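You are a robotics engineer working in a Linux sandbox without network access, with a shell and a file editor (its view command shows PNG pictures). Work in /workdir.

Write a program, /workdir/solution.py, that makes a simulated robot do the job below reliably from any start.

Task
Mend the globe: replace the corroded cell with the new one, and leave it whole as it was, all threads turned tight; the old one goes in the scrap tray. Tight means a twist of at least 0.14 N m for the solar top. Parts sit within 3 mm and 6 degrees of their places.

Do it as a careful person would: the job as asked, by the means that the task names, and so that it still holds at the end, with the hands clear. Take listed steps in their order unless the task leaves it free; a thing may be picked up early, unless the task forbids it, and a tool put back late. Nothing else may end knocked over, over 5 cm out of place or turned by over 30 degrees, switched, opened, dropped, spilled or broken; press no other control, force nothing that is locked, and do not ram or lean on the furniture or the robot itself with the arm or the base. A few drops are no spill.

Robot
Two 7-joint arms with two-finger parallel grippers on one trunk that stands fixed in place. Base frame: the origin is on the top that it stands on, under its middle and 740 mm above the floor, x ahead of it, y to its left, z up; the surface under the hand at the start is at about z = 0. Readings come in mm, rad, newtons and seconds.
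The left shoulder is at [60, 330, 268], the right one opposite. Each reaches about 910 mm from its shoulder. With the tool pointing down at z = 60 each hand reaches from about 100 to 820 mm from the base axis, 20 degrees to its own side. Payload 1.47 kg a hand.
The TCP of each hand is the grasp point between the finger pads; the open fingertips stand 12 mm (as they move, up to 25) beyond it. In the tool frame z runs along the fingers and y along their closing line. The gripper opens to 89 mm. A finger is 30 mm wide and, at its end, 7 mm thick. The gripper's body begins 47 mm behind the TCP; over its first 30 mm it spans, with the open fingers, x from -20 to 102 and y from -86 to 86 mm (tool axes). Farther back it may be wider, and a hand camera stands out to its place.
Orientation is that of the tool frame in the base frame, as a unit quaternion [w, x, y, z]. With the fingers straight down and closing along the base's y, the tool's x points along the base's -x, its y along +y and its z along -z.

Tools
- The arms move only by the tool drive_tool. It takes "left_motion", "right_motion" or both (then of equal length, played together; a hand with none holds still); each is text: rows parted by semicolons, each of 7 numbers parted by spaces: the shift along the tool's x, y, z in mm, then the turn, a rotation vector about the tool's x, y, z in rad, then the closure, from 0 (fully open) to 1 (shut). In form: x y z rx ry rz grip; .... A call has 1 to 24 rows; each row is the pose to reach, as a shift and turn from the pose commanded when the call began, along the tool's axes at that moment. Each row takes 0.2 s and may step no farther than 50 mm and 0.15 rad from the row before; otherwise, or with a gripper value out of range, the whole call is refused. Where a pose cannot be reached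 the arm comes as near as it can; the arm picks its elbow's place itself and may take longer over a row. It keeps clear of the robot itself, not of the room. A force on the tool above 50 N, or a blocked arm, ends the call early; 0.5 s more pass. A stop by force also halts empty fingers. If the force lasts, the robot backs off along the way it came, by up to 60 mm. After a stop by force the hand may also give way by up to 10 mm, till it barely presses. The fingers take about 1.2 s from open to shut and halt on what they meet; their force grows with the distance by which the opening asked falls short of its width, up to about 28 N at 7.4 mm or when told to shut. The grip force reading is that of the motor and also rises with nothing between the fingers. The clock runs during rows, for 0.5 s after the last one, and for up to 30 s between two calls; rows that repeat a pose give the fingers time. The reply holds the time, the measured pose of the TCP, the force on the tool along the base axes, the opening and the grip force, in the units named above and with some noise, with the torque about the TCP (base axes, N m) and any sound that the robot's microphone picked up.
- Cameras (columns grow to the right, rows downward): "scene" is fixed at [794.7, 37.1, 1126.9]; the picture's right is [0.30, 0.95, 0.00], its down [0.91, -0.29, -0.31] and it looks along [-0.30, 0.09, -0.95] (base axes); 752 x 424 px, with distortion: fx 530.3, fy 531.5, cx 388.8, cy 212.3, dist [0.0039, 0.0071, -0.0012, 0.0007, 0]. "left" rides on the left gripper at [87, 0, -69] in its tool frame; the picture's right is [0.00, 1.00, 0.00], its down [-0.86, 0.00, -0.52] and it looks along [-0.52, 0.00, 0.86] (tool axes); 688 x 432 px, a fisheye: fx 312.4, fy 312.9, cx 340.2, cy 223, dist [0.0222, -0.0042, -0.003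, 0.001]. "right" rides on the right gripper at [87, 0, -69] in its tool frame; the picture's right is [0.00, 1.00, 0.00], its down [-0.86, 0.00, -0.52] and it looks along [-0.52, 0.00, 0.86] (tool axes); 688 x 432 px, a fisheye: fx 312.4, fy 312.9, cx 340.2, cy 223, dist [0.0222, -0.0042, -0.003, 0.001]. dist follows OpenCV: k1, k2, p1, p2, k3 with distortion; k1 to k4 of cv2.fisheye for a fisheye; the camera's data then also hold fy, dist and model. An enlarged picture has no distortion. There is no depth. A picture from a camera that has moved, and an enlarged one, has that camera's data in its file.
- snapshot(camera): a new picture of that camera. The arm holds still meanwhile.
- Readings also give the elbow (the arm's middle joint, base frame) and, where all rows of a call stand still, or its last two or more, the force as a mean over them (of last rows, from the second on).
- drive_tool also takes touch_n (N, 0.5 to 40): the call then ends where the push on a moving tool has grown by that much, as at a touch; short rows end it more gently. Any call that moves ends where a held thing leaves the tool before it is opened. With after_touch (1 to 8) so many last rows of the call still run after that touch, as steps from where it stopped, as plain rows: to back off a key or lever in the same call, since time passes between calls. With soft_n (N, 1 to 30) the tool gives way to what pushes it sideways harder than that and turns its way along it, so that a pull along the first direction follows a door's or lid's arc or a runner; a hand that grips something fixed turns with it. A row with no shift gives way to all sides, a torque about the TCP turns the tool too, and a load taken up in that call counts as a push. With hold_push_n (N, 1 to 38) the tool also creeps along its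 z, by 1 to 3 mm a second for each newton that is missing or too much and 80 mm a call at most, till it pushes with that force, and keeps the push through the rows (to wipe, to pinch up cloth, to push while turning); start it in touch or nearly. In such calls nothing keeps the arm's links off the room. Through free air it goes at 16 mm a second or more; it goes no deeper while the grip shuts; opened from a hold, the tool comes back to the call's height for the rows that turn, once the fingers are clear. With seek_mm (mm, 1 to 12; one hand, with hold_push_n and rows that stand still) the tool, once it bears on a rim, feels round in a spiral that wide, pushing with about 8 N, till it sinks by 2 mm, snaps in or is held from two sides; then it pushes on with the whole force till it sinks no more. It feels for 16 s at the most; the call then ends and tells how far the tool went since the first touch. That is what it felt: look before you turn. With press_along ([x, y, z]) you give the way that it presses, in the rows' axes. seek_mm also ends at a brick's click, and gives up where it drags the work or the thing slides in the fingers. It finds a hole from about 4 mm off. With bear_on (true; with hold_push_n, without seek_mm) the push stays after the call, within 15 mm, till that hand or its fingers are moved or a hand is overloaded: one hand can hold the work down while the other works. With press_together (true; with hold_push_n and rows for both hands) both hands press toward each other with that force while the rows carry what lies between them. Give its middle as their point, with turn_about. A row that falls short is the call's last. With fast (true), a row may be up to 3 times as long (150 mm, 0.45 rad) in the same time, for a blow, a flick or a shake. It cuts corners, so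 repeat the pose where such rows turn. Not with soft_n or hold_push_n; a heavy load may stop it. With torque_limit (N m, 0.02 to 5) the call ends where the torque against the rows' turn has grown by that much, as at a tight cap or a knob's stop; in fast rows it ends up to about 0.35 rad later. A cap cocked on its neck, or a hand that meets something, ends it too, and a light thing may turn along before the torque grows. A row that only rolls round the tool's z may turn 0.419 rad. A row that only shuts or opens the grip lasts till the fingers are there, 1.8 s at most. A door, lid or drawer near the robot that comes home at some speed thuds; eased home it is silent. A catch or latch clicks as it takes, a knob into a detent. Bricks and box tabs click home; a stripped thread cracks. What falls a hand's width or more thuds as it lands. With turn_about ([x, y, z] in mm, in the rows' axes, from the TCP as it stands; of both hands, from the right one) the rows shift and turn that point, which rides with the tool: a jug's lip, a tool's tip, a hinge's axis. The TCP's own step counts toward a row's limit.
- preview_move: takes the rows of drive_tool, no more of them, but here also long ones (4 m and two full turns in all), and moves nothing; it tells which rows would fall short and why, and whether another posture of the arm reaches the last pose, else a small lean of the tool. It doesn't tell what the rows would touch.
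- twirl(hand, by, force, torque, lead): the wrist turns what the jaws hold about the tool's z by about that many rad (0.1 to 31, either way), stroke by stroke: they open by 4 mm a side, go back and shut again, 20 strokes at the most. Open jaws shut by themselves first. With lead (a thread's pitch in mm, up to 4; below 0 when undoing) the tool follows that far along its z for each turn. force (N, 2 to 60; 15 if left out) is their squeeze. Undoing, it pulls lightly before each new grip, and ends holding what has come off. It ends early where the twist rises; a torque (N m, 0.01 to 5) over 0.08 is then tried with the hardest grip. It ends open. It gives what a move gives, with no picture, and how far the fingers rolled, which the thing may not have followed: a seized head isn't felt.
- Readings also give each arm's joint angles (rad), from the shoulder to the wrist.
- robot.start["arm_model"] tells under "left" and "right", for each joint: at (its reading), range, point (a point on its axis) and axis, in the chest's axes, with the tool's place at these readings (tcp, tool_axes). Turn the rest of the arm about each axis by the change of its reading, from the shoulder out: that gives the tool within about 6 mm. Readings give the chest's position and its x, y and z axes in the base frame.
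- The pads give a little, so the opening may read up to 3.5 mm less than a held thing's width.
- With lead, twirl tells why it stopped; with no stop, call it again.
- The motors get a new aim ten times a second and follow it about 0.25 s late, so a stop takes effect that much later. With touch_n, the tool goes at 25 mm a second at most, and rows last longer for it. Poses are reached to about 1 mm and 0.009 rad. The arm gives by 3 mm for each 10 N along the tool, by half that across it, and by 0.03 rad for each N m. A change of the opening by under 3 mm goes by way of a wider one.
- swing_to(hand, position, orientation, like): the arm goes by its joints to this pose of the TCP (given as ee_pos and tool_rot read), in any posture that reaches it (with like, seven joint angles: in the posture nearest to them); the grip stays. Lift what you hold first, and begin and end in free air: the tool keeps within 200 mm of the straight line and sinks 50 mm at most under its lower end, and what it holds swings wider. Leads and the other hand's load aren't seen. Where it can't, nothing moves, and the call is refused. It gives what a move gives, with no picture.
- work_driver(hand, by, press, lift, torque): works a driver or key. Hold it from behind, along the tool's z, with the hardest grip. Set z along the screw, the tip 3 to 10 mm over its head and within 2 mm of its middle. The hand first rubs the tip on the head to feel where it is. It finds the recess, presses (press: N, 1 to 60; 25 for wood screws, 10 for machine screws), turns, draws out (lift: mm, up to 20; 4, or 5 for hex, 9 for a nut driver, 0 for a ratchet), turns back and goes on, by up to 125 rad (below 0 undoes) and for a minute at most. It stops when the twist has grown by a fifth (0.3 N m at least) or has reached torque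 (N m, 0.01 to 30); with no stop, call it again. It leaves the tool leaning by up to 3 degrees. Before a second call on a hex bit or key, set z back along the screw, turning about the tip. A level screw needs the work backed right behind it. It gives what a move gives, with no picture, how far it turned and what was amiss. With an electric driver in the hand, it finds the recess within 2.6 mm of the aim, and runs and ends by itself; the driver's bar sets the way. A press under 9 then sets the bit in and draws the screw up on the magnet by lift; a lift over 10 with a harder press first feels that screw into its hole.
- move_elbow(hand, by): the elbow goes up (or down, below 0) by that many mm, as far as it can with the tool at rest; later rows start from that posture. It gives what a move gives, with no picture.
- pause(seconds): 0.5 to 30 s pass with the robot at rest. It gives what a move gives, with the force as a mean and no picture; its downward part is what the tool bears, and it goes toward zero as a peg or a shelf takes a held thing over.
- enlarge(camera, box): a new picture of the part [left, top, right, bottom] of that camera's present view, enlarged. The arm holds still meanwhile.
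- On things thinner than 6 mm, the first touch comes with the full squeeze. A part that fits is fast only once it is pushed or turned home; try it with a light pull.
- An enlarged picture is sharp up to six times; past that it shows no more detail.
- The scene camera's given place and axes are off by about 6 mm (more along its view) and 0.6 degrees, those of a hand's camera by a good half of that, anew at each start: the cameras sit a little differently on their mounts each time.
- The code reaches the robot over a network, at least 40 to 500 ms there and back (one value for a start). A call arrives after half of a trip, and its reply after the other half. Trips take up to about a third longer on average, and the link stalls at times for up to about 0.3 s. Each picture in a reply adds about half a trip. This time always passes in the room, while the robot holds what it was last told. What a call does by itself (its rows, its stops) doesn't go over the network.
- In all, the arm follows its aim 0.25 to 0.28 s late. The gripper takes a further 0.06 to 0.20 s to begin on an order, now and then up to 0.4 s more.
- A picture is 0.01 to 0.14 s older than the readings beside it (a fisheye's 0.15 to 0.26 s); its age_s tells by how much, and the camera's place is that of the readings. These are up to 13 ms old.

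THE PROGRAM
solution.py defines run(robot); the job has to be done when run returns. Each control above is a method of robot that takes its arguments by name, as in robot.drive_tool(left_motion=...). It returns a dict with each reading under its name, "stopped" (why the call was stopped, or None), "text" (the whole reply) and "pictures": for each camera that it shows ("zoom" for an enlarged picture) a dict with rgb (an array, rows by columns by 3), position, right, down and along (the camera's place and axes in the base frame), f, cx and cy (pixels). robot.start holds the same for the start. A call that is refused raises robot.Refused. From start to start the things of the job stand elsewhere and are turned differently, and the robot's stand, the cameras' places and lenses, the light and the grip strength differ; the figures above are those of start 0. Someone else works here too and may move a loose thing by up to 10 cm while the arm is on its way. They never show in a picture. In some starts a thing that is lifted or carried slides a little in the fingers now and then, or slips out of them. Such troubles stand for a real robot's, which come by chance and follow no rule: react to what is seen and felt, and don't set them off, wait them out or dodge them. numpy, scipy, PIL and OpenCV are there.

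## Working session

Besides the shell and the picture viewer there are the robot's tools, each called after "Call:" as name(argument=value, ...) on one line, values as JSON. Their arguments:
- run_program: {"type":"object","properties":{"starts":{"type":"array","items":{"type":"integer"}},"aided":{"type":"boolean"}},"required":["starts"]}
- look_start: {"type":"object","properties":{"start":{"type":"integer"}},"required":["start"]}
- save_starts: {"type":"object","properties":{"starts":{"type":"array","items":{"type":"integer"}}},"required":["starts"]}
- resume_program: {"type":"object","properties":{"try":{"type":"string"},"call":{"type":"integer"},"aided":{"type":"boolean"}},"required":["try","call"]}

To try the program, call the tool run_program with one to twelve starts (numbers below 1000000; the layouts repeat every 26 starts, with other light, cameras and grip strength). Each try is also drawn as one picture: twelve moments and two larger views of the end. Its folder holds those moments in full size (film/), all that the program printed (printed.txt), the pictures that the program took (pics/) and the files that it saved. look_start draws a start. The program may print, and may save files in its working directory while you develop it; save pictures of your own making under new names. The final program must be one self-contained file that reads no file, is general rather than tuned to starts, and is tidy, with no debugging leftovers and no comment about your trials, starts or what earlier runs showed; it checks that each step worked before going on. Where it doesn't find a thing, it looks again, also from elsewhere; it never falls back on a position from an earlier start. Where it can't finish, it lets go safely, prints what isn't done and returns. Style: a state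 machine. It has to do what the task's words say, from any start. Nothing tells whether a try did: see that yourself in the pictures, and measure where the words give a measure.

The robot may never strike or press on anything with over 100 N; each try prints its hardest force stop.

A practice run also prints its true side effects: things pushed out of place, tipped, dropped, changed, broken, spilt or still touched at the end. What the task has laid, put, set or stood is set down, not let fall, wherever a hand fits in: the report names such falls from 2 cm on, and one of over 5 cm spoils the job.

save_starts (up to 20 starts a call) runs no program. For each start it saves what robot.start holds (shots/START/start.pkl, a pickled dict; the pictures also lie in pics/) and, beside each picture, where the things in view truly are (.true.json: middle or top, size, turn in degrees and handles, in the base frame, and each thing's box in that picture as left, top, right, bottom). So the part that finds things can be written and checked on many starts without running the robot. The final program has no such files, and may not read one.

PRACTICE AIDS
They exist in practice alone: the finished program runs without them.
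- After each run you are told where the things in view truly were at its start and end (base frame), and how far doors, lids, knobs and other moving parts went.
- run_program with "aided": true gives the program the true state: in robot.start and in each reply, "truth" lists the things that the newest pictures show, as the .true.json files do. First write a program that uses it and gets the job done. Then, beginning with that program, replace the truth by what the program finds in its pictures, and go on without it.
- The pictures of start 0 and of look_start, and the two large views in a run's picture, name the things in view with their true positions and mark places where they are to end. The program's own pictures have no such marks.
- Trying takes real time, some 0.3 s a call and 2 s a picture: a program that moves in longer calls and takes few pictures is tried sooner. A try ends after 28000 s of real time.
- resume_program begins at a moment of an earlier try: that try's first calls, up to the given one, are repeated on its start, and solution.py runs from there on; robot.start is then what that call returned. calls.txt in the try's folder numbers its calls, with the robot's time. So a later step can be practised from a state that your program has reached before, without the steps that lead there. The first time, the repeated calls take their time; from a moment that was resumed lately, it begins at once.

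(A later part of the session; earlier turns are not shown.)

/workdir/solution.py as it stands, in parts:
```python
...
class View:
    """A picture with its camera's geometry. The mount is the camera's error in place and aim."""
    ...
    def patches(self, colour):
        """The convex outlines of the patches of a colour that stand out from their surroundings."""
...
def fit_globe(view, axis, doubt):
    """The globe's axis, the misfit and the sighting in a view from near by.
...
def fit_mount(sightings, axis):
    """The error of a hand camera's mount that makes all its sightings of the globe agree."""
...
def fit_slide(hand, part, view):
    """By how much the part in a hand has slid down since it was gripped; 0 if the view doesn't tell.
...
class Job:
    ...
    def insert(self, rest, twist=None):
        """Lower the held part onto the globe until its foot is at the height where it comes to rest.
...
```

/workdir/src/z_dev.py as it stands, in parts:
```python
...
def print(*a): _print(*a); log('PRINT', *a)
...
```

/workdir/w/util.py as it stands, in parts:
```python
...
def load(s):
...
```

View /workdir/w/necks.png

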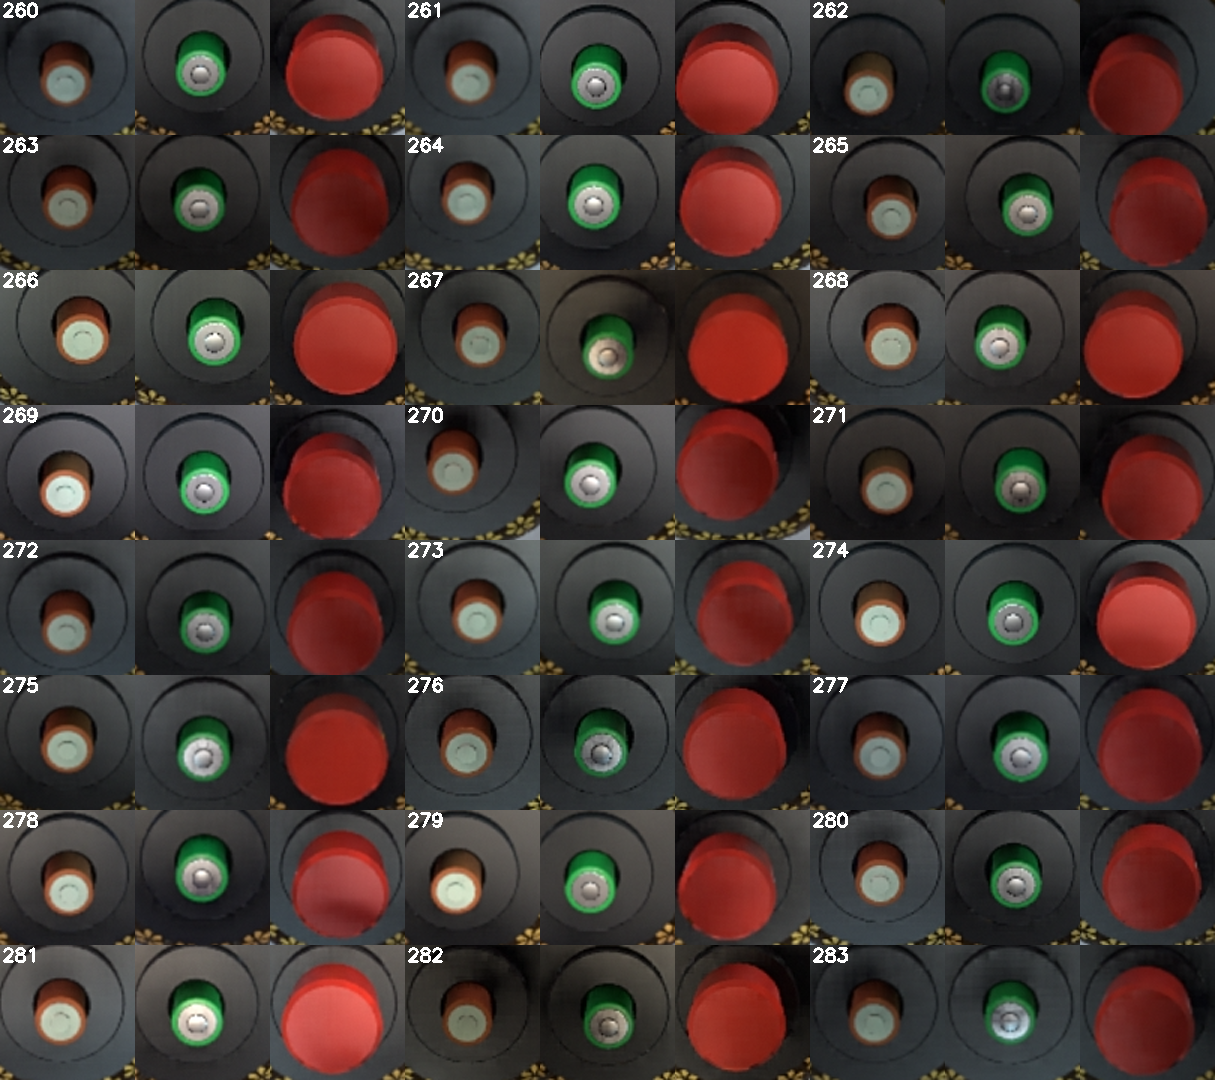

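Call:
run_program(starts=[284,285,292,293,294,300,301,324,330,347,362,389])

```text
start 284: the program ran to its end; ended at 809 s after 457 calls; force stops 0; side effects: none; picture: runs/046_start284/film.png
truly, at the start (base frame, mm): globe lantern middle [486.0, 16.0, 72.0], turned -11.0 degrees; new cell middle [705.0, -102.0, 33.0], turned -8.0 degrees; solar top middle [486.0, 16.0, 156.0], turned -11.0 degrees; scrap tray top [276.0, -88.0, 4.0], turned 1.0 degrees; scrap tray middle [276.0, -88.0, 14.0], turned 1.0 degrees
truly, at the end (base frame, mm): globe lantern middle [489.0, 16.0, 72.0], turned -37.0 degrees; solar top middle [489.0, 16.0, 156.0], turned -77.0 degrees; corroded cell middle [275.0, -88.0, 29.0], turned -73.0 degrees; scrap tray top [276.0, -88.0, 4.0], turned 1.0 degrees
put_on_top: the solar top does not go into its place
The globe is mended: new cell in, cap clicked home, top tight, old cell in the tray.

start 285: the program ran to its end; ended at 563 s after 341 calls; force stops 0; side effects: none; picture: runs/046_start285/film.png
truly, at the start (base frame, mm): globe lantern middle [246.0, 41.0, 72.0], turned 58.0 degrees; new cell middle [386.0, 193.0, 33.0], turned 39.0 degrees; solar top middle [246.0, 41.0, 156.0], turned 58.0 degrees; scrap tray top [84.0, -124.0, 4.0], turned 19.0 degrees; cell board middle [387.0, 231.0, 12.0], turned 40.0 degrees; globe lantern leaflet middle [336.0, 478.0, 133.0], turned 41.0 degrees
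truly, at the end (base frame, mm): globe lantern middle [246.0, 42.0, 72.0], turned 57.0 degrees; new cell middle [247.0, 42.0, 139.0], turned 39.0 degrees; solar top middle [246.0, 42.0, 156.0], turned 16.0 degrees; corroded cell middle [82.0, -126.0, 29.0], turned 49.0 degrees; scrap tray top [84.0, -124.0, 4.0], turned 19.0 degrees; globe lantern leaflet middle [336.0, 478.0, 133.0], turned 41.0 degrees; cell board middle [387.0, 231.0, 12.0], turned 40.0 degrees
The globe is mended: new cell in, cap clicked home, top tight, old cell in the tray.

start 292: the program ran to its end; ended at 723 s after 435 calls; force stops 0; side effects: none; picture: runs/046_start292/film.png
truly, at the start (base frame, mm): globe lantern middle [116.0, -129.0, 72.0], turned -86.0 degrees; new cell middle [12.0, -141.0, 25.0], turned 171.0 degrees; solar top middle [116.0, -129.0, 156.0], turned -86.0 degrees; scrap tray top [224.0, 172.0, 4.0], turned -115.0 degrees; globe lantern leaflet middle [428.0, -352.0, 133.0], turned -71.0 degrees
truly, at the end (base frame, mm): globe lantern middle [115.0, -130.0, 72.0], turned -87.0 degrees; solar top middle [115.0, -130.0, 156.0], turned -170.0 degrees; corroded cell middle [229.0, 173.0, 13.0], turned 132.0 degrees; scrap tray top [224.0, 172.0, 4.0], turned -115.0 degrees; globe lantern leaflet middle [428.0, -352.0, 133.0], turned -71.0 degrees; cell board middle [180.0, -270.0, 12.0], turned -90.0 degrees
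scrap_old_cell: the corroded cell slipped out of the hand
scrap_old_cell: the corroded cell slipped out of the hand
scrap_old_cell: the corroded cell slipped out of the hand
The globe is mended: new cell in, cap clicked home, top tight, old cell in the tray.

start 293: the program ran to its end; ended at 604 s after 357 calls; force stops 0; side effects: none; picture: runs/046_start293/film.png
truly, at the start (base frame, mm): globe lantern middle [245.0, -48.0, 72.0], turned -43.0 degrees; new cell middle [228.0, -190.0, 25.0], turned 167.0 degrees; solar top middle [245.0, -48.0, 156.0], turned -43.0 degrees; scrap tray top [181.0, 169.0, 4.0], turned -107.0 degrees; globe lantern leaflet middle [442.0, -434.0, 133.0], turned -88.0 degrees; scrap tray middle [181.0, 169.0, 14.0], turned -107.0 degrees; cell board middle [201.0, -343.0, 12.0], turned -74.0 degrees
truly, at the end (base frame, mm): globe lantern middle [245.0, -47.0, 72.0], turned -44.0 degrees; new cell middle [245.0, -47.0, 139.0], turned -56.0 degrees; contact cap middle [245.0, -47.0, 157.0], turned 3.0 degrees; solar top middle [245.0, -47.0, 156.0], turned -27.0 degrees; corroded cell middle [181.0, 169.0, 29.0], turned -52.0 degrees; scrap tray top [181.0, 169.0, 4.0], turned -107.0 degrees; globe lantern leaflet middle [442.0, -434.0, 133.0], turned -88.0 degrees; cell board middle [201.0, -343.0, 12.0], turned -74.0 degrees
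The globe is mended: new cell in, cap clicked home, top tight, old cell in the tray.

start 294: the program ran to its end; ended at 575 s after 354 calls; force stops 0; side effects: none; picture: runs/046_start294/film.png
truly, at the start (base frame, mm): globe lantern middle [160.0, -26.0, 72.0], turned -145.0 degrees; new cell middle [197.0, -219.0, 33.0], turned 113.0 degrees; solar top middle [160.0, -26.0, 156.0], turned -145.0 degrees; scrap tray top [231.0, 217.0, 4.0], turned -62.0 degrees; globe lantern leaflet middle [434.0, -307.0, 133.0], turned -85.0 degrees; scrap tray middle [231.0, 217.0, 14.0], turned -62.0 degrees; cell board middle [231.0, -218.0, 12.0], turned -94.0 degrees
truly, at the end (base frame, mm): globe lantern middle [159.0, -26.0, 72.0], turned -144.0 degrees; new cell middle [160.0, -26.0, 139.0], turned 180.0 degrees; contact cap middle [159.0, -26.0, 157.0], turned -67.0 degrees; solar top middle [159.0, -26.0, 156.0], turned -116.0 degrees; corroded cell middle [231.0, 217.0, 29.0], turned -117.0 degrees; scrap tray top [231.0, 217.0, 4.0], turned -62.0 degrees; globe lantern leaflet middle [434.0, -307.0, 133.0], turned -85.0 degrees; cell board middle [231.0, -218.0, 12.0], turned -94.0 degrees; scrap tray middle [231.0, 217.0, 14.0], turned -62.0 degrees
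The globe is mended: new cell in, cap clicked home, top tight, old cell in the tray.

start 300: the program ran to its end; ended at 557 s after 362 calls; force stops 0; side effects: none; picture: runs/046_start300/film.png
truly, at the start (base frame, mm): globe lantern middle [155.0, 153.0, 72.0], turned 107.0 degrees; new cell middle [317.0, 116.0, 25.0], turned 49.0 degrees; solar top middle [155.0, 153.0, 156.0], turned 107.0 degrees; scrap tray top [116.0, -87.0, 4.0], turned 50.0 degrees; globe lantern leaflet middle [322.0, 504.0, 133.0], turned 58.0 degrees; cell board middle [407.0, 194.0, 12.0], turned 44.0 degrees
truly, at the end (base frame, mm): globe lantern middle [157.0, 151.0, 72.0], turned 110.0 degrees; solar top middle [157.0, 151.0, 156.0], turned 82.0 degrees; corroded cell middle [118.0, -88.0, 29.0], turned 131.0 degrees; scrap tray top [116.0, -87.0, 4.0], turned 50.0 degrees; globe lantern leaflet middle [322.0, 504.0, 133.0], turned 58.0 degrees; cell board middle [407.0, 194.0, 12.0], turned 44.0 degrees
scrap_old_cell: the corroded cell is left for the other hand
The globe is mended: new cell in, cap clicked home, top tight, old cell in the tray.

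start 301: the program ran to its end; ended at 585 s after 337 calls; force stops 0; side effects: none; picture: runs/046_start301/film.png
truly, at the start (base frame, mm): globe lantern middle [176.0, -41.0, 72.0], turned -78.0 degrees; new cell middle [289.0, -136.0, 25.0], turned -9.0 degrees; solar top middle [176.0, -41.0, 156.0], turned -78.0 degrees; scrap tray top [192.0, 140.0, 4.0], turned -92.0 degrees; scrap tray middle [192.0, 140.0, 14.0], turned -92.0 degrees; globe lantern leaflet middle [428.0, -429.0, 133.0], turned -94.0 degrees; cell board middle [204.0, -283.0, 12.0], turned -65.0 degrees
truly, at the end (base frame, mm): globe lantern middle [176.0, -41.0, 72.0], turned -78.0 degrees; new cell middle [176.0, -41.0, 139.0], turned 118.0 degrees; contact cap middle [176.0, -41.0, 157.0], turned -46.0 degrees; solar top middle [176.0, -41.0, 156.0], turned -47.0 degrees; corroded cell middle [192.0, 141.0, 29.0], turned -123.0 degrees; scrap tray top [192.0, 140.0, 4.0], turned -92.0 degrees; globe lantern leaflet middle [428.0, -429.0, 133.0], turned -94.0 degrees; cell board middle [204.0, -283.0, 12.0], turned -65.0 degrees
The globe is mended: new cell in, cap clicked home, top tight, old cell in the tray.

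start 324: the program ran to its end; ended at 167 s after 94 calls; force stops 0; side effects: none; picture: runs/046_start324/film.png
truly, at the start (base frame, mm): globe lantern middle [284.0, 69.0, 72.0], turned 25.0 degrees; new cell middle [411.0, 195.0, 33.0], turned -123.0 degrees; solar top middle [284.0, 69.0, 156.0], turned 25.0 degrees; scrap tray top [129.0, -61.0, 4.0], turned 54.0 degrees; globe lantern leaflet middle [365.0, 488.0, 133.0], turned 55.0 degrees; cell board middle [423.0, 239.0, 12.0], turned 40.0 degrees
truly, at the end (base frame, mm): globe lantern middle [284.0, 68.0, 72.0], turned 24.0 degrees; new cell middle [411.0, 195.0, 33.0], turned -123.0 degrees; solar top middle [284.0, 68.0, 161.0], turned 62.0 degrees; scrap tray top [129.0, -61.0, 4.0], turned 54.0 degrees; scrap tray middle [129.0, -61.0, 14.0], turned 54.0 degrees; globe lantern leaflet middle [365.0, 488.0, 133.0], turned 55.0 degrees; cell board middle [423.0, 239.0, 12.0], turned 40.0 degrees
take_off_top: swing_to was refused: it found no way there; nothing moved
while clearing the hand: swing_to was refused: it found no way there; nothing moved
while clearing the hand: swing_to was refused: it found no way there; nothing moved
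while clearing the hand: swing_to was refused: it found no way there; nothing moved
Not finished: the corroded cell is not in the scrap tray; the new cell is not in place under its cap; the solar top is not screwed tight

start 330: the program ran to its end; ended at 673 s after 448 calls; force stops 0; side effects: none; picture: runs/046_start330/film.png
truly, at the start (base frame, mm): globe lantern middle [453.0, -30.0, 72.0], turned 43.0 degrees; new cell middle [617.0, 125.0, 25.0], turned -17.0 degrees; solar top middle [453.0, -30.0, 156.0], turned 43.0 degrees; scrap tray top [226.0, -74.0, 4.0], turned 65.0 degrees; scrap tray middle [226.0, -74.0, 14.0], turned 65.0 degrees; cell board middle [543.0, 254.0, 12.0], turned 17.0 degrees
truly, at the end (base frame, mm): globe lantern middle [454.0, -29.0, 72.0], turned 43.0 degrees; contact cap middle [454.0, -29.0, 157.0], turned -92.0 degrees; solar top middle [454.0, -29.0, 156.0], turned -32.0 degrees; corroded cell middle [226.0, -75.0, 29.0], turned 66.0 degrees; scrap tray top [226.0, -74.0, 4.0], turned 65.0 degrees; globe lantern leaflet middle [495.0, 515.0, 133.0], turned 53.0 degrees
put_in_new_cell: the new cell slipped out of the hand
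The globe is mended: new cell in, cap clicked home, top tight, old cell in the tray.

start 347: the program ran to its end; ended at 441 s after 314 calls; force stops 0; side effects: none; picture: runs/046_start347/film.png
truly, at the start (base frame, mm): globe lantern middle [376.0, 150.0, 72.0], turned 45.0 degrees; new cell middle [502.0, 25.0, 25.0], turned 157.0 degrees; solar top middle [376.0, 150.0, 156.0], turned 45.0 degrees; scrap tray top [245.0, -39.0, 4.0], turned 61.0 degrees; globe lantern leaflet middle [474.0, 509.0, 133.0], turned 30.0 degrees; cell board middle [565.0, 205.0, 12.0], turned 37.0 degrees; scrap tray middle [245.0, -39.0, 14.0], turned 61.0 degrees
truly, at the end (base frame, mm): globe lantern middle [377.0, 149.0, 72.0], turned 44.0 degrees; solar top middle [377.0, 149.0, 156.0], turned -23.0 degrees; corroded cell middle [245.0, -40.0, 29.0], turned 12.0 degrees; scrap tray top [245.0, -39.0, 4.0], turned 61.0 degrees; globe lantern leaflet middle [474.0, 509.0, 133.0], turned 30.0 degrees
The globe is mended: new cell in, cap clicked home, top tight, old cell in the tray.

start 362: the program ran to its end; ended at 546 s after 348 calls; force stops 0; side effects: none; picture: runs/046_start362/film.png
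truly, at the start (base frame, mm): globe lantern middle [486.0, 16.0, 72.0], turned -11.0 degrees; new cell middle [705.0, -102.0, 33.0], turned -8.0 degrees; solar top middle [486.0, 16.0, 156.0], turned -11.0 degrees; scrap tray top [276.0, -88.0, 4.0], turned 1.0 degrees; scrap tray middle [276.0, -88.0, 14.0], turned 1.0 degrees
truly, at the end (base frame, mm): globe lantern middle [487.0, 15.0, 72.0], turned -11.0 degrees; solar top middle [487.0, 15.0, 156.0], turned -38.0 degrees; corroded cell middle [277.0, -88.0, 29.0], turned -35.0 degrees; scrap tray top [276.0, -88.0, 4.0], turned 1.0 degrees
The globe is mended: new cell in, cap clicked home, top tight, old cell in the tray.

start 389: the program ran to its end; ended at 469 s after 334 calls; force stops 0; side effects: none; picture: runs/046_start389/film.png
truly, at the start (base frame, mm): globe lantern middle [246.0, 41.0, 72.0], turned 58.0 degrees; new cell middle [386.0, 193.0, 33.0], turned 39.0 degrees; solar top middle [246.0, 41.0, 156.0], turned 58.0 degrees; scrap tray top [84.0, -124.0, 4.0], turned 19.0 degrees; globe lantern leaflet middle [336.0, 478.0, 133.0], turned 41.0 degrees; cell board middle [387.0, 231.0, 12.0], turned 40.0 degrees
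truly, at the end (base frame, mm): globe lantern middle [247.0, 41.0, 72.0], turned 58.0 degrees; new cell middle [247.0, 42.0, 139.0], turned 48.0 degrees; solar top middle [247.0, 41.0, 156.0], turned 1.0 degrees; corroded cell middle [85.0, -124.0, 29.0], turned 71.0 degrees; scrap tray top [84.0, -124.0, 4.0], turned 19.0 degrees; globe lantern leaflet middle [336.0, 478.0, 133.0], turned 41.0 degrees; cell board middle [387.0, 231.0, 12.0], turned 40.0 degrees
The globe is mended: new cell in, cap clicked home, top tight, old cell in the tray.
```

View /workdir/runs/046_start324/film.png

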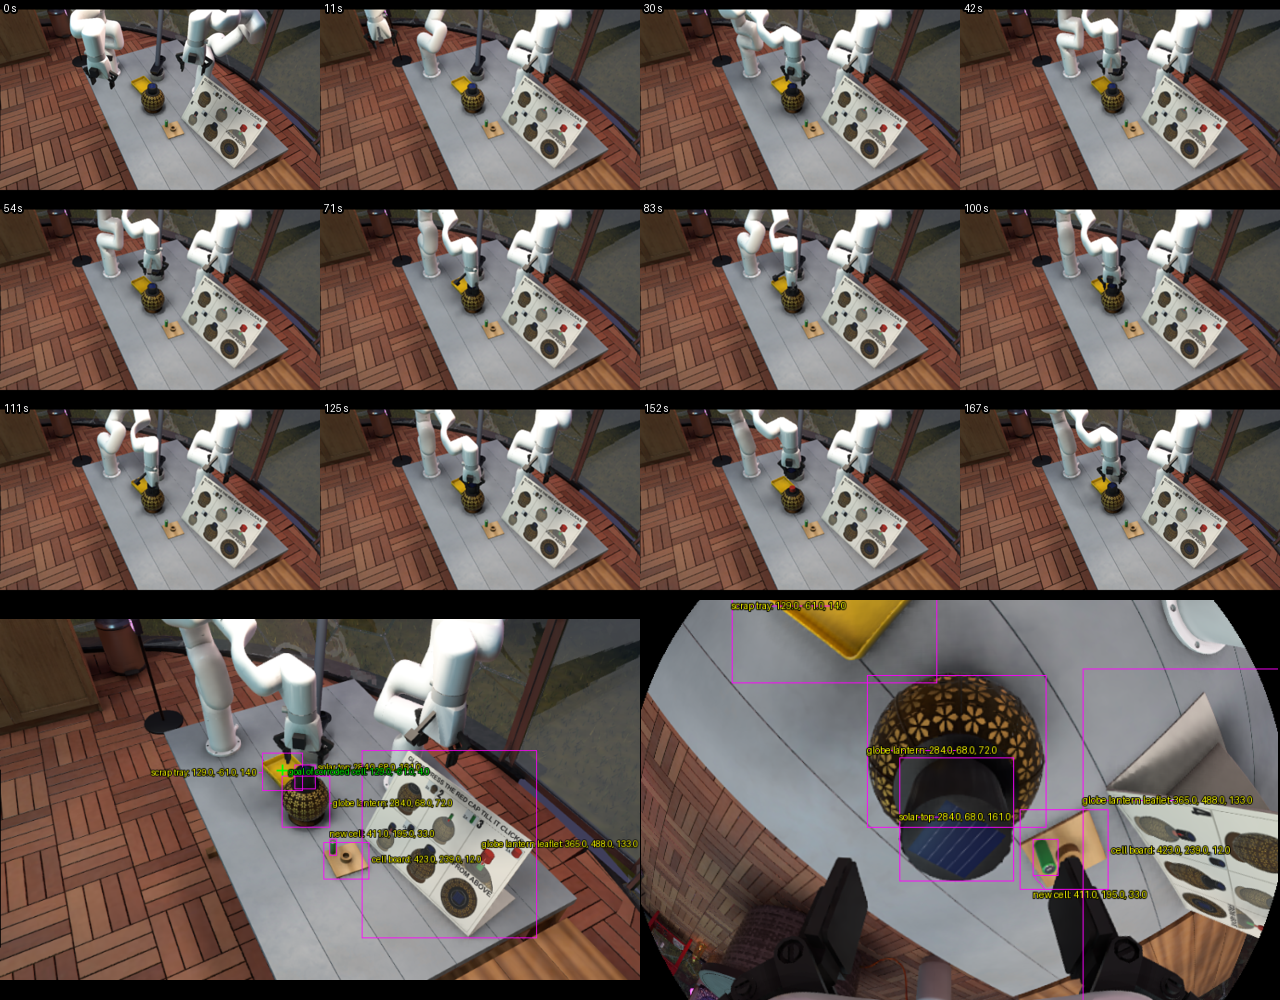

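View /workdir/runs/046_start284/film.png

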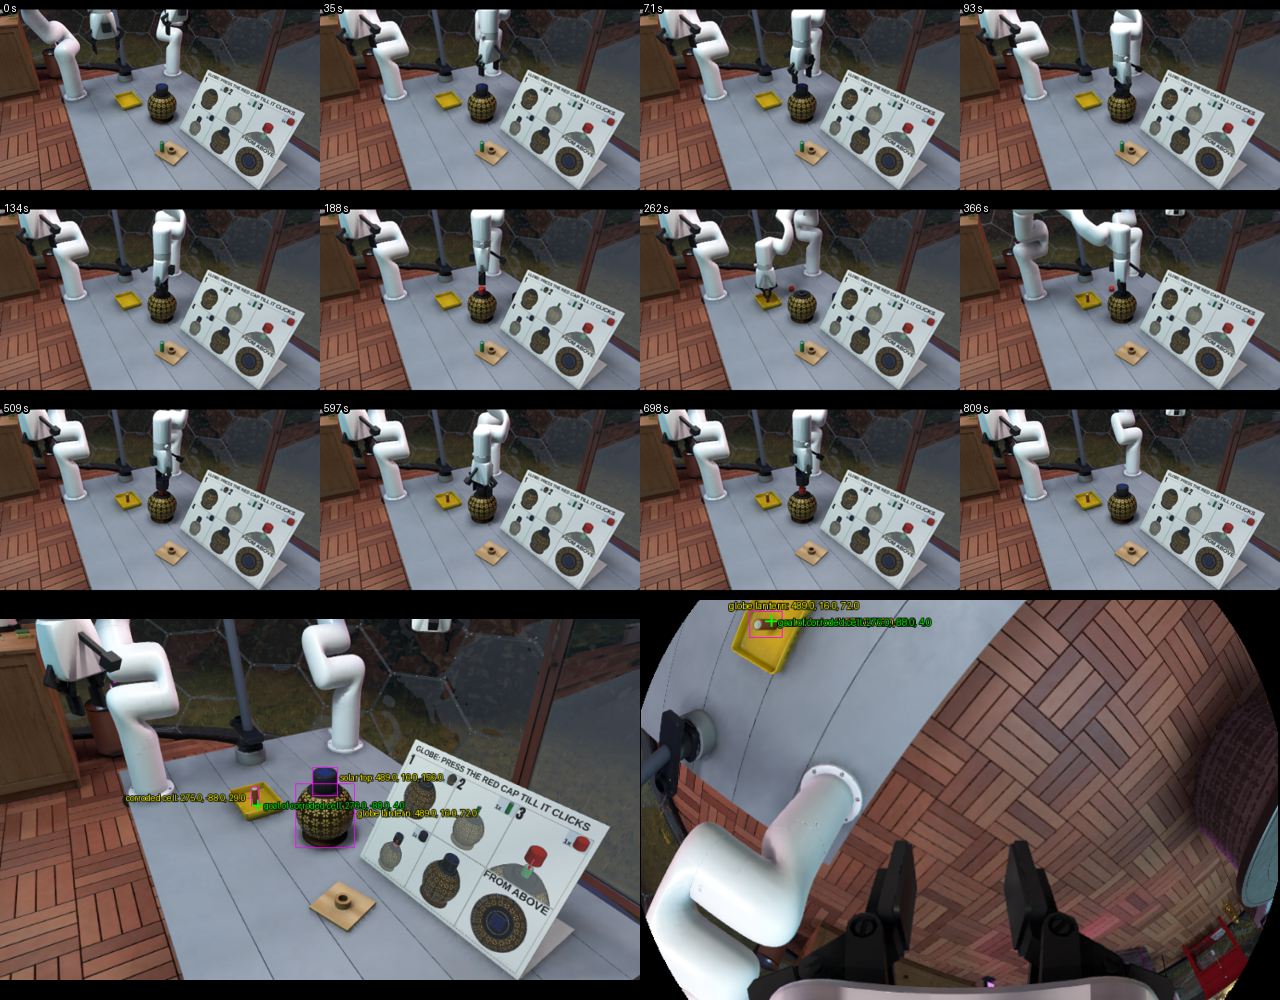

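```bash
cd /workdir; grep -v -e drive_tool -e pause runs/046_start324/calls.txt | tr '\n' ';'; echo; tail -22 runs/046_start324/calls.txt | tr '\n' ';'; echo; echo; grep -v -e drive_tool -e pause runs/046_start284/calls.txt | tr '\n' ';'; echo; ls runs/046_start284/pics | grep png | tr '\n' ' '; cat w/x_resume.py w/x_probe.py
```

```text
3 11.3 s snapshot;5 13.1 s snapshot;7 14.8 s snapshot;10 24.4 s snapshot;13 31.3 s snapshot;16 36.2 s snapshot;18 42.4 s move_elbow;20 44.0 s snapshot;23 49.2 s snapshot;26 53.8 s snapshot;44 85.0 s snapshot;56 105.1 s snapshot;
69 125.2 s drive_tool;70 126.2 s drive_tool;71 127.6 s drive_tool;72 128.7 s drive_tool;73 130.1 s drive_tool;74 131.2 s drive_tool;75 132.6 s drive_tool;76 134.8 s drive_tool;77 137.1 s drive_tool;78 138.8 s drive_tool;79 139.8 s drive_tool;80 141.6 s drive_tool;81 142.6 s drive_tool;82 144.5 s drive_tool;83 145.5 s drive_tool;84 151.6 s drive_tool;85 157.2 s drive_tool;86 161.1 s drive_tool;87 162.4 s drive_tool;88 163.5 s drive_tool;89 165.1 s drive_tool;90 166.9 s drive_tool;

3 11.5 s snapshot;5 13.4 s snapshot;7 15.4 s snapshot;10 24.6 s snapshot;13 31.6 s snapshot;16 37.0 s snapshot;19 43.5 s snapshot;22 49.1 s snapshot;25 55.4 s snapshot;50 98.7 s snapshot;65 123.8 s snapshot;97 179.3 s snapshot;121 224.7 s snapshot;124 228.0 s snapshot;140 254.2 s snapshot;148 268.1 s snapshot;151 273.5 s snapshot;153 280.5 s move_elbow;156 287.1 s snapshot;159 294.3 s snapshot;162 299.5 s snapshot;165 306.1 s snapshot;168 311.5 s snapshot;172 318.8 s snapshot;175 324.3 s snapshot;189 348.2 s snapshot;206 374.9 s snapshot;211 389.0 s snapshot;214 394.1 s snapshot;229 419.3 s snapshot;254 460.5 s snapshot;258 468.5 s snapshot;261 474.8 s snapshot;276 501.7 s snapshot;296 530.3 s snapshot;319 575.0 s snapshot;334 600.5 s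 snapshot;366 656.8 s snapshot;370 664.3 s snapshot;373 669.7 s snapshot;388 696.2 s snapshot;410 732.2 s snapshot;427 760.3 s snapshot;456 803.2 s snapshot;
000_left.png 000_right.png 000_scene.png 005_scene.png 007_left.png 009_right.png 013_left.png 017_left.png 021_left.png 025_left.png 029_left.png 033_left.png 066_left.png 084_left.png 123_left.png 151_left.png 154_left.png 172_left.png 181_left.png 184_left.png 190_right.png 194_right.png 197_right.png 200_right.png 204_right.png 208_right.png 211_right.png 227_right.png 245_right.png 251_left.png 254_left.png 270_left.png 297_left.png 301_left.png 304_left.png 320_left.png 341_left.png 366_left.png 382_left.png 415_left.png 420_left.png 423_left.png 438_left.png 461_left.png 479_left.png 509_left.png 
# ======================= practice only: state at a resumed moment
_init0 = Job.__init__
def _init(self, robot):
    _init0(self, robot)
    self.link.fallen[TOP] = np.array([284., 69., 0.]); self.scrapped = self.clicked = True; self.crown = CAP
Job.__init__ = _init

def run(robot):
    job = Job(robot); _J.append(job)
    job.survey(); job.inspect(); h, b = job.hand, job.bench
    az = h.posture_at(b.globe, 0).azimuth; out = level(az - math.pi / 2 * h.side)
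    def probe(name, dist, heading, opening, floor):
        job.view_globe(); p = b.globe + dist * out
        h.release(opening); job.travel(h.posture_at(at_height(p, 240), h.twist_for(heading, p)))
        h.settle(at_height(p, 215 if dist < 80 else 170 if name == 'side' else 120))
        met = h.lower(h.position[2] - floor, 2.5, step=3); f = h.reading('force')
        print(name, dist, 'met' if met else 'free', round(h.position[2], 1), f, round(norm((h.position - b.globe)[:2]), 1))
        h.shift((240 - h.position[2]) * UP)
    for d in (52, 62, 72, 79): probe('tip', d, bearing(out) - math.pi / 2 * -h.side, 0.0, 60)
    for d in (94, 100, 106, 112, 120): probe('back', d, bearing(out), 83.0, 30)
    for d in (115, 130, 145): probe('side', d, bearing(out) - math.pi / 2 * -h.side, 59.0, 30)
```

```bash
cd /workdir; python - <<'E'
import cv2, numpy as np
d='runs/046_start284/pics/'
ims=[]
for n in ('297','304','320','341','366','382','415','438','461'):
    im=cv2.imread(d+n+'_left.png')[20:360,130:550]; cv2.putText(im,n,(5,25),0,0.8,(0,0,255),2); ims.append(im)
cv2.imwrite('w/t.png',np.vstack([np.hstack(ims[i:i+3]) for i in (0,3,6)]))
E
sed -n '261,366p' runs/046_start284/calls.txt | awk '{printf "%s:%s:%s ", $1,$2,substr($4,1,2)}'
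```

```text
261:474.8:sn 262:476.9:dr 263:478.2:dr 264:479.5:dr 265:480.8:dr 266:482.2:dr 267:485.3:dr 268:486.6:dr 269:488.0:dr 270:489.2:dr 271:490.6:dr 272:493.0:dr 273:495.3:dr 274:499.9:dr 275:501.3:pa 276:501.7:sn 277:503.5:dr 278:504.8:dr 279:506.1:dr 280:507.4:dr 281:508.7:dr 282:510.0:dr 283:511.2:dr 284:512.5:dr 285:516.1:dr 286:517.6:dr 287:518.8:dr 288:520.3:dr 289:521.4:dr 290:522.5:dr 291:524.0:dr 292:525.5:dr 293:527.0:dr 294:528.6:dr 295:530.0:pa 296:530.3:sn 297:536.0:dr 298:539.4:dr 299:540.7:dr 300:542.0:dr 301:543.3:dr 302:544.4:dr 303:545.7:dr 304:549.0:dr 305:550.3:dr 306:551.6:dr 307:552.9:dr 308:554.3:dr 309:556.7:dr 310:559.2:dr 311:562.0:dr 312:564.0:dr 313:565.5:dr 314:566.8:dr 315:568.9:dr 316:571.3:dr 317:573.2:dr 318:574.6:pa 319:575.0:sn 320:576.5:dr 321:577.8:dr 322:579.1:dr 323:580.4:dr 324:582.8:dr 325:585.4:dr 326:588.2:dr 327:590.1:dr 328:591.6:dr 329:592.8:dr 330:594.5:dr 331:596.8:dr 332:598.7:dr 333:600.1:pa 334:600.5:sn 335:602.0:dr 336:603.3:dr 337:604.6:dr 338:605.9:dr 339:608.1:dr 340:610.6:dr 341:613.6:dr 342:615.5:dr 343:617.0:dr 344:618.1:dr 345:619.2:dr 346:620.7:dr 347:621.8:dr 348:623.3:dr 349:624.4:dr 350:625.9:dr 351:627.0:dr 352:628.5:dr 353:629.6:dr 354:631.1:dr 355:632.3:dr 356:633.8:dr 357:636.1:dr 358:640.9:dr 359:644.6:dr 360:646.1:dr 361:647.2:dr 362:648.9:dr 363:650.6:dr 364:655.0:dr 365:656.4:pa 366:656.8:sn 
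```

View /workdir/w/t.png

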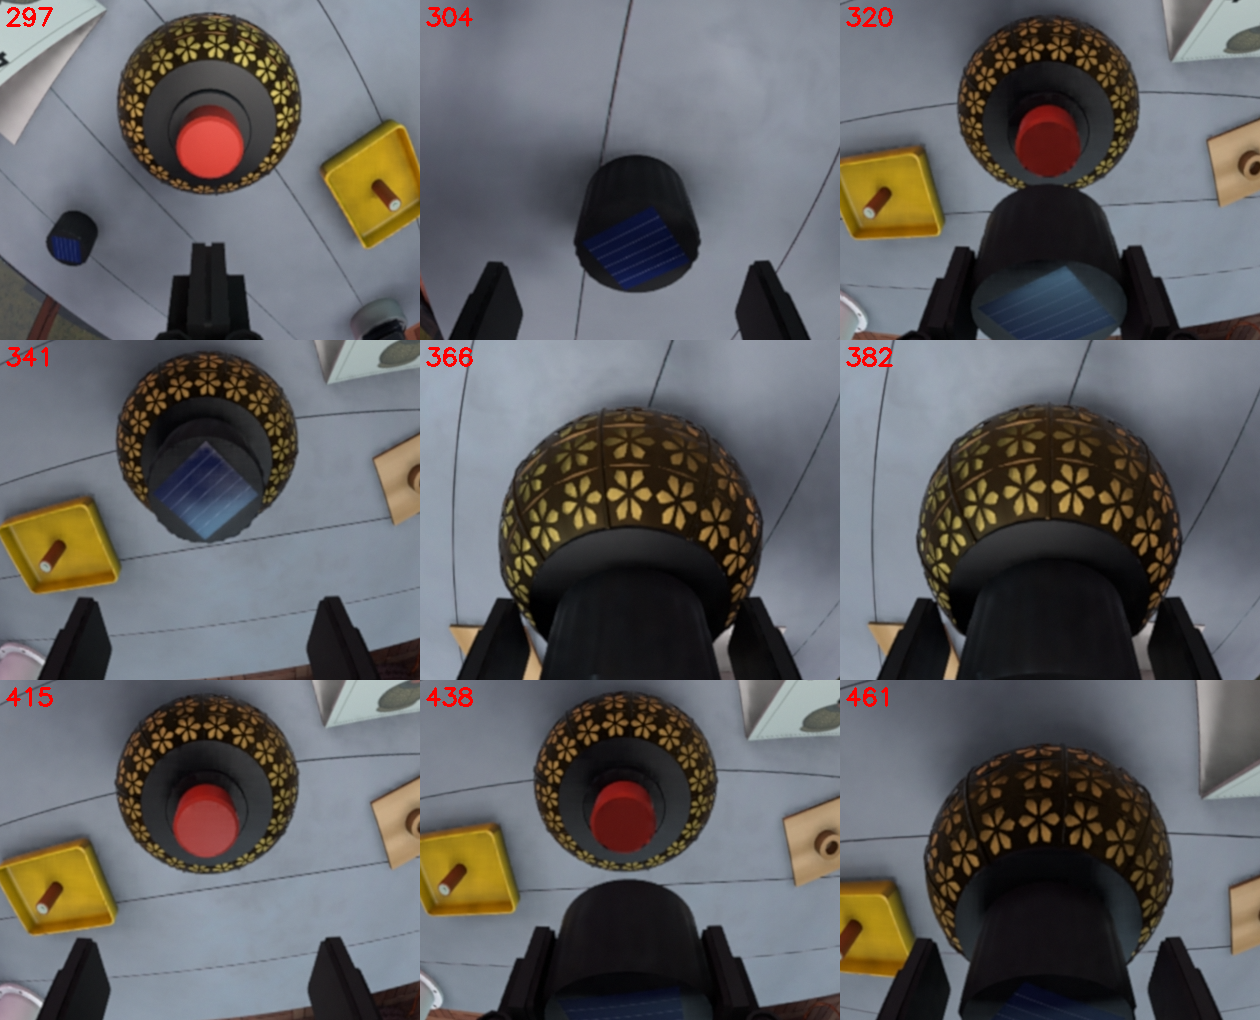

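```bash
cd /workdir; cat > w/peek.py <<'E'
def run(robot):
    s = robot.start
    print(s['text'][:1500])
    for c in ('left', 'scene'):
        r = robot.snapshot(camera=c)
        for t in r.get('truth') or []:
            if t['name'] in ('solar top', 'contact cap', 'globe lantern', 'new cell'): print(c, t['name'], t.get('centre'), t.get('yaw'), t.get('tilt'))
E
cp w/peek.py solution.py; python - <<'E'
import sys, json, cv2, numpy as np, types
sys.path.insert(0,'w'); import final_044 as S
for n in ('320','438'):
    f='runs/046_start284/pics/'+n+'_left.json'; p=json.load(open(f)); p['position']=np.array(p['position']); p['rgb']=cv2.imread(f[:-4]+'png')[:,:,::-1]
    v=S.View(p); r,d,a=[np.array(p[k]) for k in ('right','down','along')]
    x=-0.856*d-0.517*a; z=-0.517*d+0.856*a
    h=types.SimpleNamespace(position=p['position']-87*x+69*z)
    print(n,h.position,S.fit_slide(h,S.TOP,v), S.fit_globe(v,np.array([487,16,0.]),3)[:2])
E
```

```text
320 [485.0010015 -14.588137  249.5103151] 15.512196312729275 (array([484.92680913,  15.48268656,   0.        ]), np.float64(0.2613774367304984))
438 [490.4665382 -16.6094455 249.6490929] 2.821820172630507 (array([487.74179602,  15.74544385,   0.        ]), np.float64(0.2658351685288949))
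```

Call:
resume_program(try="046_start284", call=285, aided=true)

```text
start 284: the program ran to its end; ended at 517 s after 2 calls; force stops 0; side effects: globe top is still touched; picture: runs/047_start284/film.png
truly, at the start (base frame, mm): globe lantern middle [486.0, 16.0, 72.0], turned -11.0 degrees; new cell middle [705.0, -102.0, 33.0], turned -8.0 degrees; solar top middle [486.0, 16.0, 156.0], turned -11.0 degrees; scrap tray top [276.0, -88.0, 4.0], turned 1.0 degrees; scrap tray middle [276.0, -88.0, 14.0], turned 1.0 degrees
truly, at the end (base frame, mm): globe lantern middle [487.0, 16.0, 72.0], turned -12.0 degrees; solar top middle [487.0, 16.0, 161.0], turned 124.0 degrees; corroded cell middle [275.0, -88.0, 29.0], turned -73.0 degrees; scrap tray top [276.0, -88.0, 4.0], turned 1.0 degrees; scrap tray middle [276.0, -88.0, 14.0], turned 1.0 degrees; cell board middle [729.0, -71.0, 12.0], turned 22.0 degrees; globe lantern leaflet middle [807.0, 168.0, 133.0], turned 8.0 degrees
time: 516.1
left_ee_pos: [486.5, 15.7, 183.0]
left_tool_rot: [0.0, 0.705, 0.709, 0.0]
left_force: [1.4, -0.7, 0.7]
left_torque: [0.01, 0.02, -0.01]
left_grip_width: 56.9
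left_grasp_force: 26.9
left_joint angles: [0.148, 0.274, 0.534, 1.873, -0.161, 1.038, 2.323]
left_elbow: [173.8, 283.9, 538.0]
right_ee_pos: [324.9, -426.4, 376.1]
right_tool_rot: [-0.003, 0.947, 0.32, 0.0]
right_force: [-0.4, 1.1, -0.3]
right_torque: [0.01, -0.02, 0.01]
right_grip_width: 42.5
right_grasp_force: 0.0
right_joint angles: [-0.065, -0.656, -0.183, 2.176, -0.108, 1.616, -0.867]
right_elbow: [-79.3, -331.7, 531.7]
left joints allow a turn about the tool's z of: [5.934, -0.698]
chest position: [0.1, 0.1, 268.1]
chest axes: [[1.0, 0.0, 0.0], [0.0, 1.0, 0.0], [0.0, 0.0, 1.0]]
stopped in row 14 (left hand): the force on the tool changed by as much as was asked; the commanded pose now lies on the row's line, as far along as the tool got
left globe lantern [487.0, 16.0, 72.0] -12.0 0
left new cell [487.0, 16.0, 139.0] -1.0 0
left solar top [487.0, 16.0, 161.0] 124.0 0
scene globe lantern [487.0, 16.0, 72.0] -12.0 0
scene new cell [487.0, 16.0, 139.0] -1.0 0
scene solar top [487.0, 16.0, 161.0] 124.0 0
```

Call:
resume_program(try="046_start324", call=77, aided=true)

```text
start 324: the program ran to its end; ended at 138 s after 2 calls; force stops 0; side effects: globe top is still touched; picture: runs/048_start324/film.png
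truly, at the start (base frame, mm): globe lantern middle [284.0, 69.0, 72.0], turned 25.0 degrees; new cell middle [411.0, 195.0, 33.0], turned -123.0 degrees; solar top middle [284.0, 69.0, 156.0], turned 25.0 degrees; scrap tray top [129.0, -61.0, 4.0], turned 54.0 degrees; globe lantern leaflet middle [365.0, 488.0, 133.0], turned 55.0 degrees; cell board middle [423.0, 239.0, 12.0], turned 40.0 degrees
truly, at the end (base frame, mm): globe lantern middle [284.0, 69.0, 72.0], turned 25.0 degrees; new cell middle [411.0, 195.0, 33.0], turned -123.0 degrees; contact cap middle [284.0, 69.0, 157.0], turned 25.0 degrees; solar top middle [285.0, 67.0, 345.0], turned 62.0 degrees; scrap tray top [129.0, -61.0, 4.0], turned 54.0 degrees; globe lantern leaflet middle [365.0, 488.0, 133.0], turned 55.0 degrees; scrap tray middle [129.0, -61.0, 14.0], turned 54.0 degrees; cell board middle [423.0, 239.0, 12.0], turned 40.0 degrees
time: 137.1
left_ee_pos: [322.2, 426.2, 380.2]
left_tool_rot: [0.0, 0.948, -0.318, 0.002]
left_force: [0.3, 1.0, 0.1]
left_torque: [-0.04, -0.01, -0.02]
left_grip_width: 88.9
left_grasp_force: 0.1
left_joint angles: [0.319, -0.738, -0.403, 2.161, -0.267, 1.672, -0.661]
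left_elbow: [-90.2, 399.9, 517.2]
right_ee_pos: [284.7, 66.8, 350.8]
right_tool_rot: [-0.001, -0.059, 0.998, -0.001]
right_force: [-0.2, -0.2, -0.5]
right_torque: [0.01, 0.02, 0.03]
right_grip_width: 57.0
right_grasp_force: 22.8
right_joint angles: [-0.927, 0.161, 2.075, 1.766, -0.141, 1.457, -2.087]
right_elbow: [111.7, -319.3, 562.6]
right joints allow a turn about the tool's z of: [5.236, -1.745]
chest position: [-0.3, -0.0, 267.9]
chest axes: [[1.0, 0.0, 0.0], [0.0, 1.0, 0.0], [0.0, 0.0, 1.0]]
left globe lantern [284.0, 69.0, 72.0] 25.0 0
left new cell [411.0, 195.0, 33.0] -123.0 0
left contact cap [284.0, 69.0, 157.0] 25.0 0
left solar top [285.0, 67.0, 345.0] 62.0 0
scene globe lantern [284.0, 69.0, 72.0] 25.0 0
scene new cell [411.0, 195.0, 33.0] -123.0 0
scene contact cap [284.0, 69.0, 157.0] 25.0 0
scene solar top [285.0, 67.0, 345.0] 62.0 0
```

```bash
cd /workdir; cp w/final_044.py solution.py; python - <<'E'
import sys, json, cv2, numpy as np, types, pickle
sys.path.insert(0,'w'); import final_044 as S
np.set_printoptions(precision=2,suppress=True)
print(pickle.load(open('shots/0/start.pkl','rb'))['arm_model']['right']['range'])
def V(n,m=np.zeros(6)):
    f='runs/046_start284/pics/'+n+'_left.json'; p=json.load(open(f)); p['position']=np.array(p['position']); p['rgb']=cv2.imread(f[:-4]+'png')[:,:,::-1]; return S.View(p,m)
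g=np.array([486,16,0.])
sg=[S.fit_globe(V(n),g,5)[2] for n in ('013','017','021','025','029')]
m=S.fit_mount(sg,g); print(m)
fo=S.fit_outline
def f2(*a):
    r=fo(*a); print('   fit',a[2],r); return r
S.fit_outline=f2
for n in ('320','438'):
  for mm in (m,np.zeros(6)):
    v=V(n,mm); p=v.picture; r,d,a=[np.array(p[k]) for k in ('right','down','along')]
    x=-0.856*d-0.517*a; z=-0.517*d+0.856*a
    h=types.SimpleNamespace(position=p['position']-87*x+69*z)
    print(n,h.position,S.fit_slide(h,S.TOP,v))
v=V('320',m); im=v.picture['rgb'][:,:,::-1].copy()
for o in v.patches('blue'): cv2.polylines(im,[o.astype(np.int32)],True,(0,0,255),1)
print([l[330:345:5,300:380:20] for l in v.hsv])
cv2.imwrite('w/t.png',cv2.resize(im,None,fx=1.5,fy=1.5))
E
grep -n -i -e "did not get" -e "short" -e "limit" runs/040_start76/log.txt runs/041_start76/*.txt | cut -c1-330 | head; cat runs/041_start76/printed.txt | head -30 | cut -c1-250
```

```text
[[-3.05433, 3.05433], [-2.02458, 2.05949], [-3.05433, 3.05433], [-0.05236, 3.15905], [-3.05433, 3.05433], [-1.65806, 3.10669], [-3.05433, 3.05433]]
[ 1.04 -1.23 -1.58  0.01 -0.   -0.  ]
   fit [0, 2.1189335685457262] (array([15.21,  2.1 ]), np.float64(3.3774440402484345))
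   fit [12, 2.1189332356505903] (array([15.38,  2.1 ]), np.float64(3.3582133118370194))
   fit [24, 2.118933701703781] (array([15.56,  2.1 ]), np.float64(3.433712246540182))
320 [485.   -14.59 249.51] 0
   fit [0, 2.1284132568934315] (array([15.26,  2.11]), np.float64(2.1805899582626864))
   fit [12, 2.1284126576821865] (array([15.51,  2.12]), np.float64(2.324904144314104))
320 [485.   -14.59 249.51] 15.512196312729275
   fit [0, 0.1398615472180708] (array([2.56, 0.15]), np.float64(1.1542435434669627))
438 [490.47 -16.61 249.65] 2.555020840633315
   fit [0, 0.1429583375126422] (array([2.82, 0.18]), np.float64(2.1799215562689653))
438 [490.47 -16.61 249.65] 2.821820172630507
[array([[215.  , 212.86, 209.39, 210.69],
       [214.37, 212.01, 214.01, 210.79],
       [217.65, 213.29, 212.19, 213.33]], dtype=float32), array([[0.42, 0.39, 0.39, 0.4 ],
       [0.45, 0.42, 0.38, 0.41],
       [0.36, 0.44, 0.42, 0.37]], dtype=float32), array([[0.47, 0.57, 0.57, 0.6 ],
       [0.47, 0.52, 0.6 , 0.56],
       [0.52, 0.5 , 0.54, 0.6 ]], dtype=float32)]
[387.0, 3.7, 108.7] [0.002, -0.136, 0.991, 0.0] 83.0
[386.8, 3.3, 78.4] [0.4, 1.3, -0.5] [-0.02, -0.01, 0.0] None
[387.0, 3.3, 48.7] [0.3, 0.2, 0.6] [-0.03, 0.01, 0.0] None
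[387.2, 3.1, 48.1] [-0.7, 0.6, 1.1] [0.0, -0.01, 0.06] stopped in row 2 (left hand): the force on the tool changed by as much as was asked; the commanded pose now lies on the row's line, as far along as the tool got
[387.2, 3.0, 48.1] [0.0, -0.1, 0.3] [-0.03, -0.07, -0.01]
```

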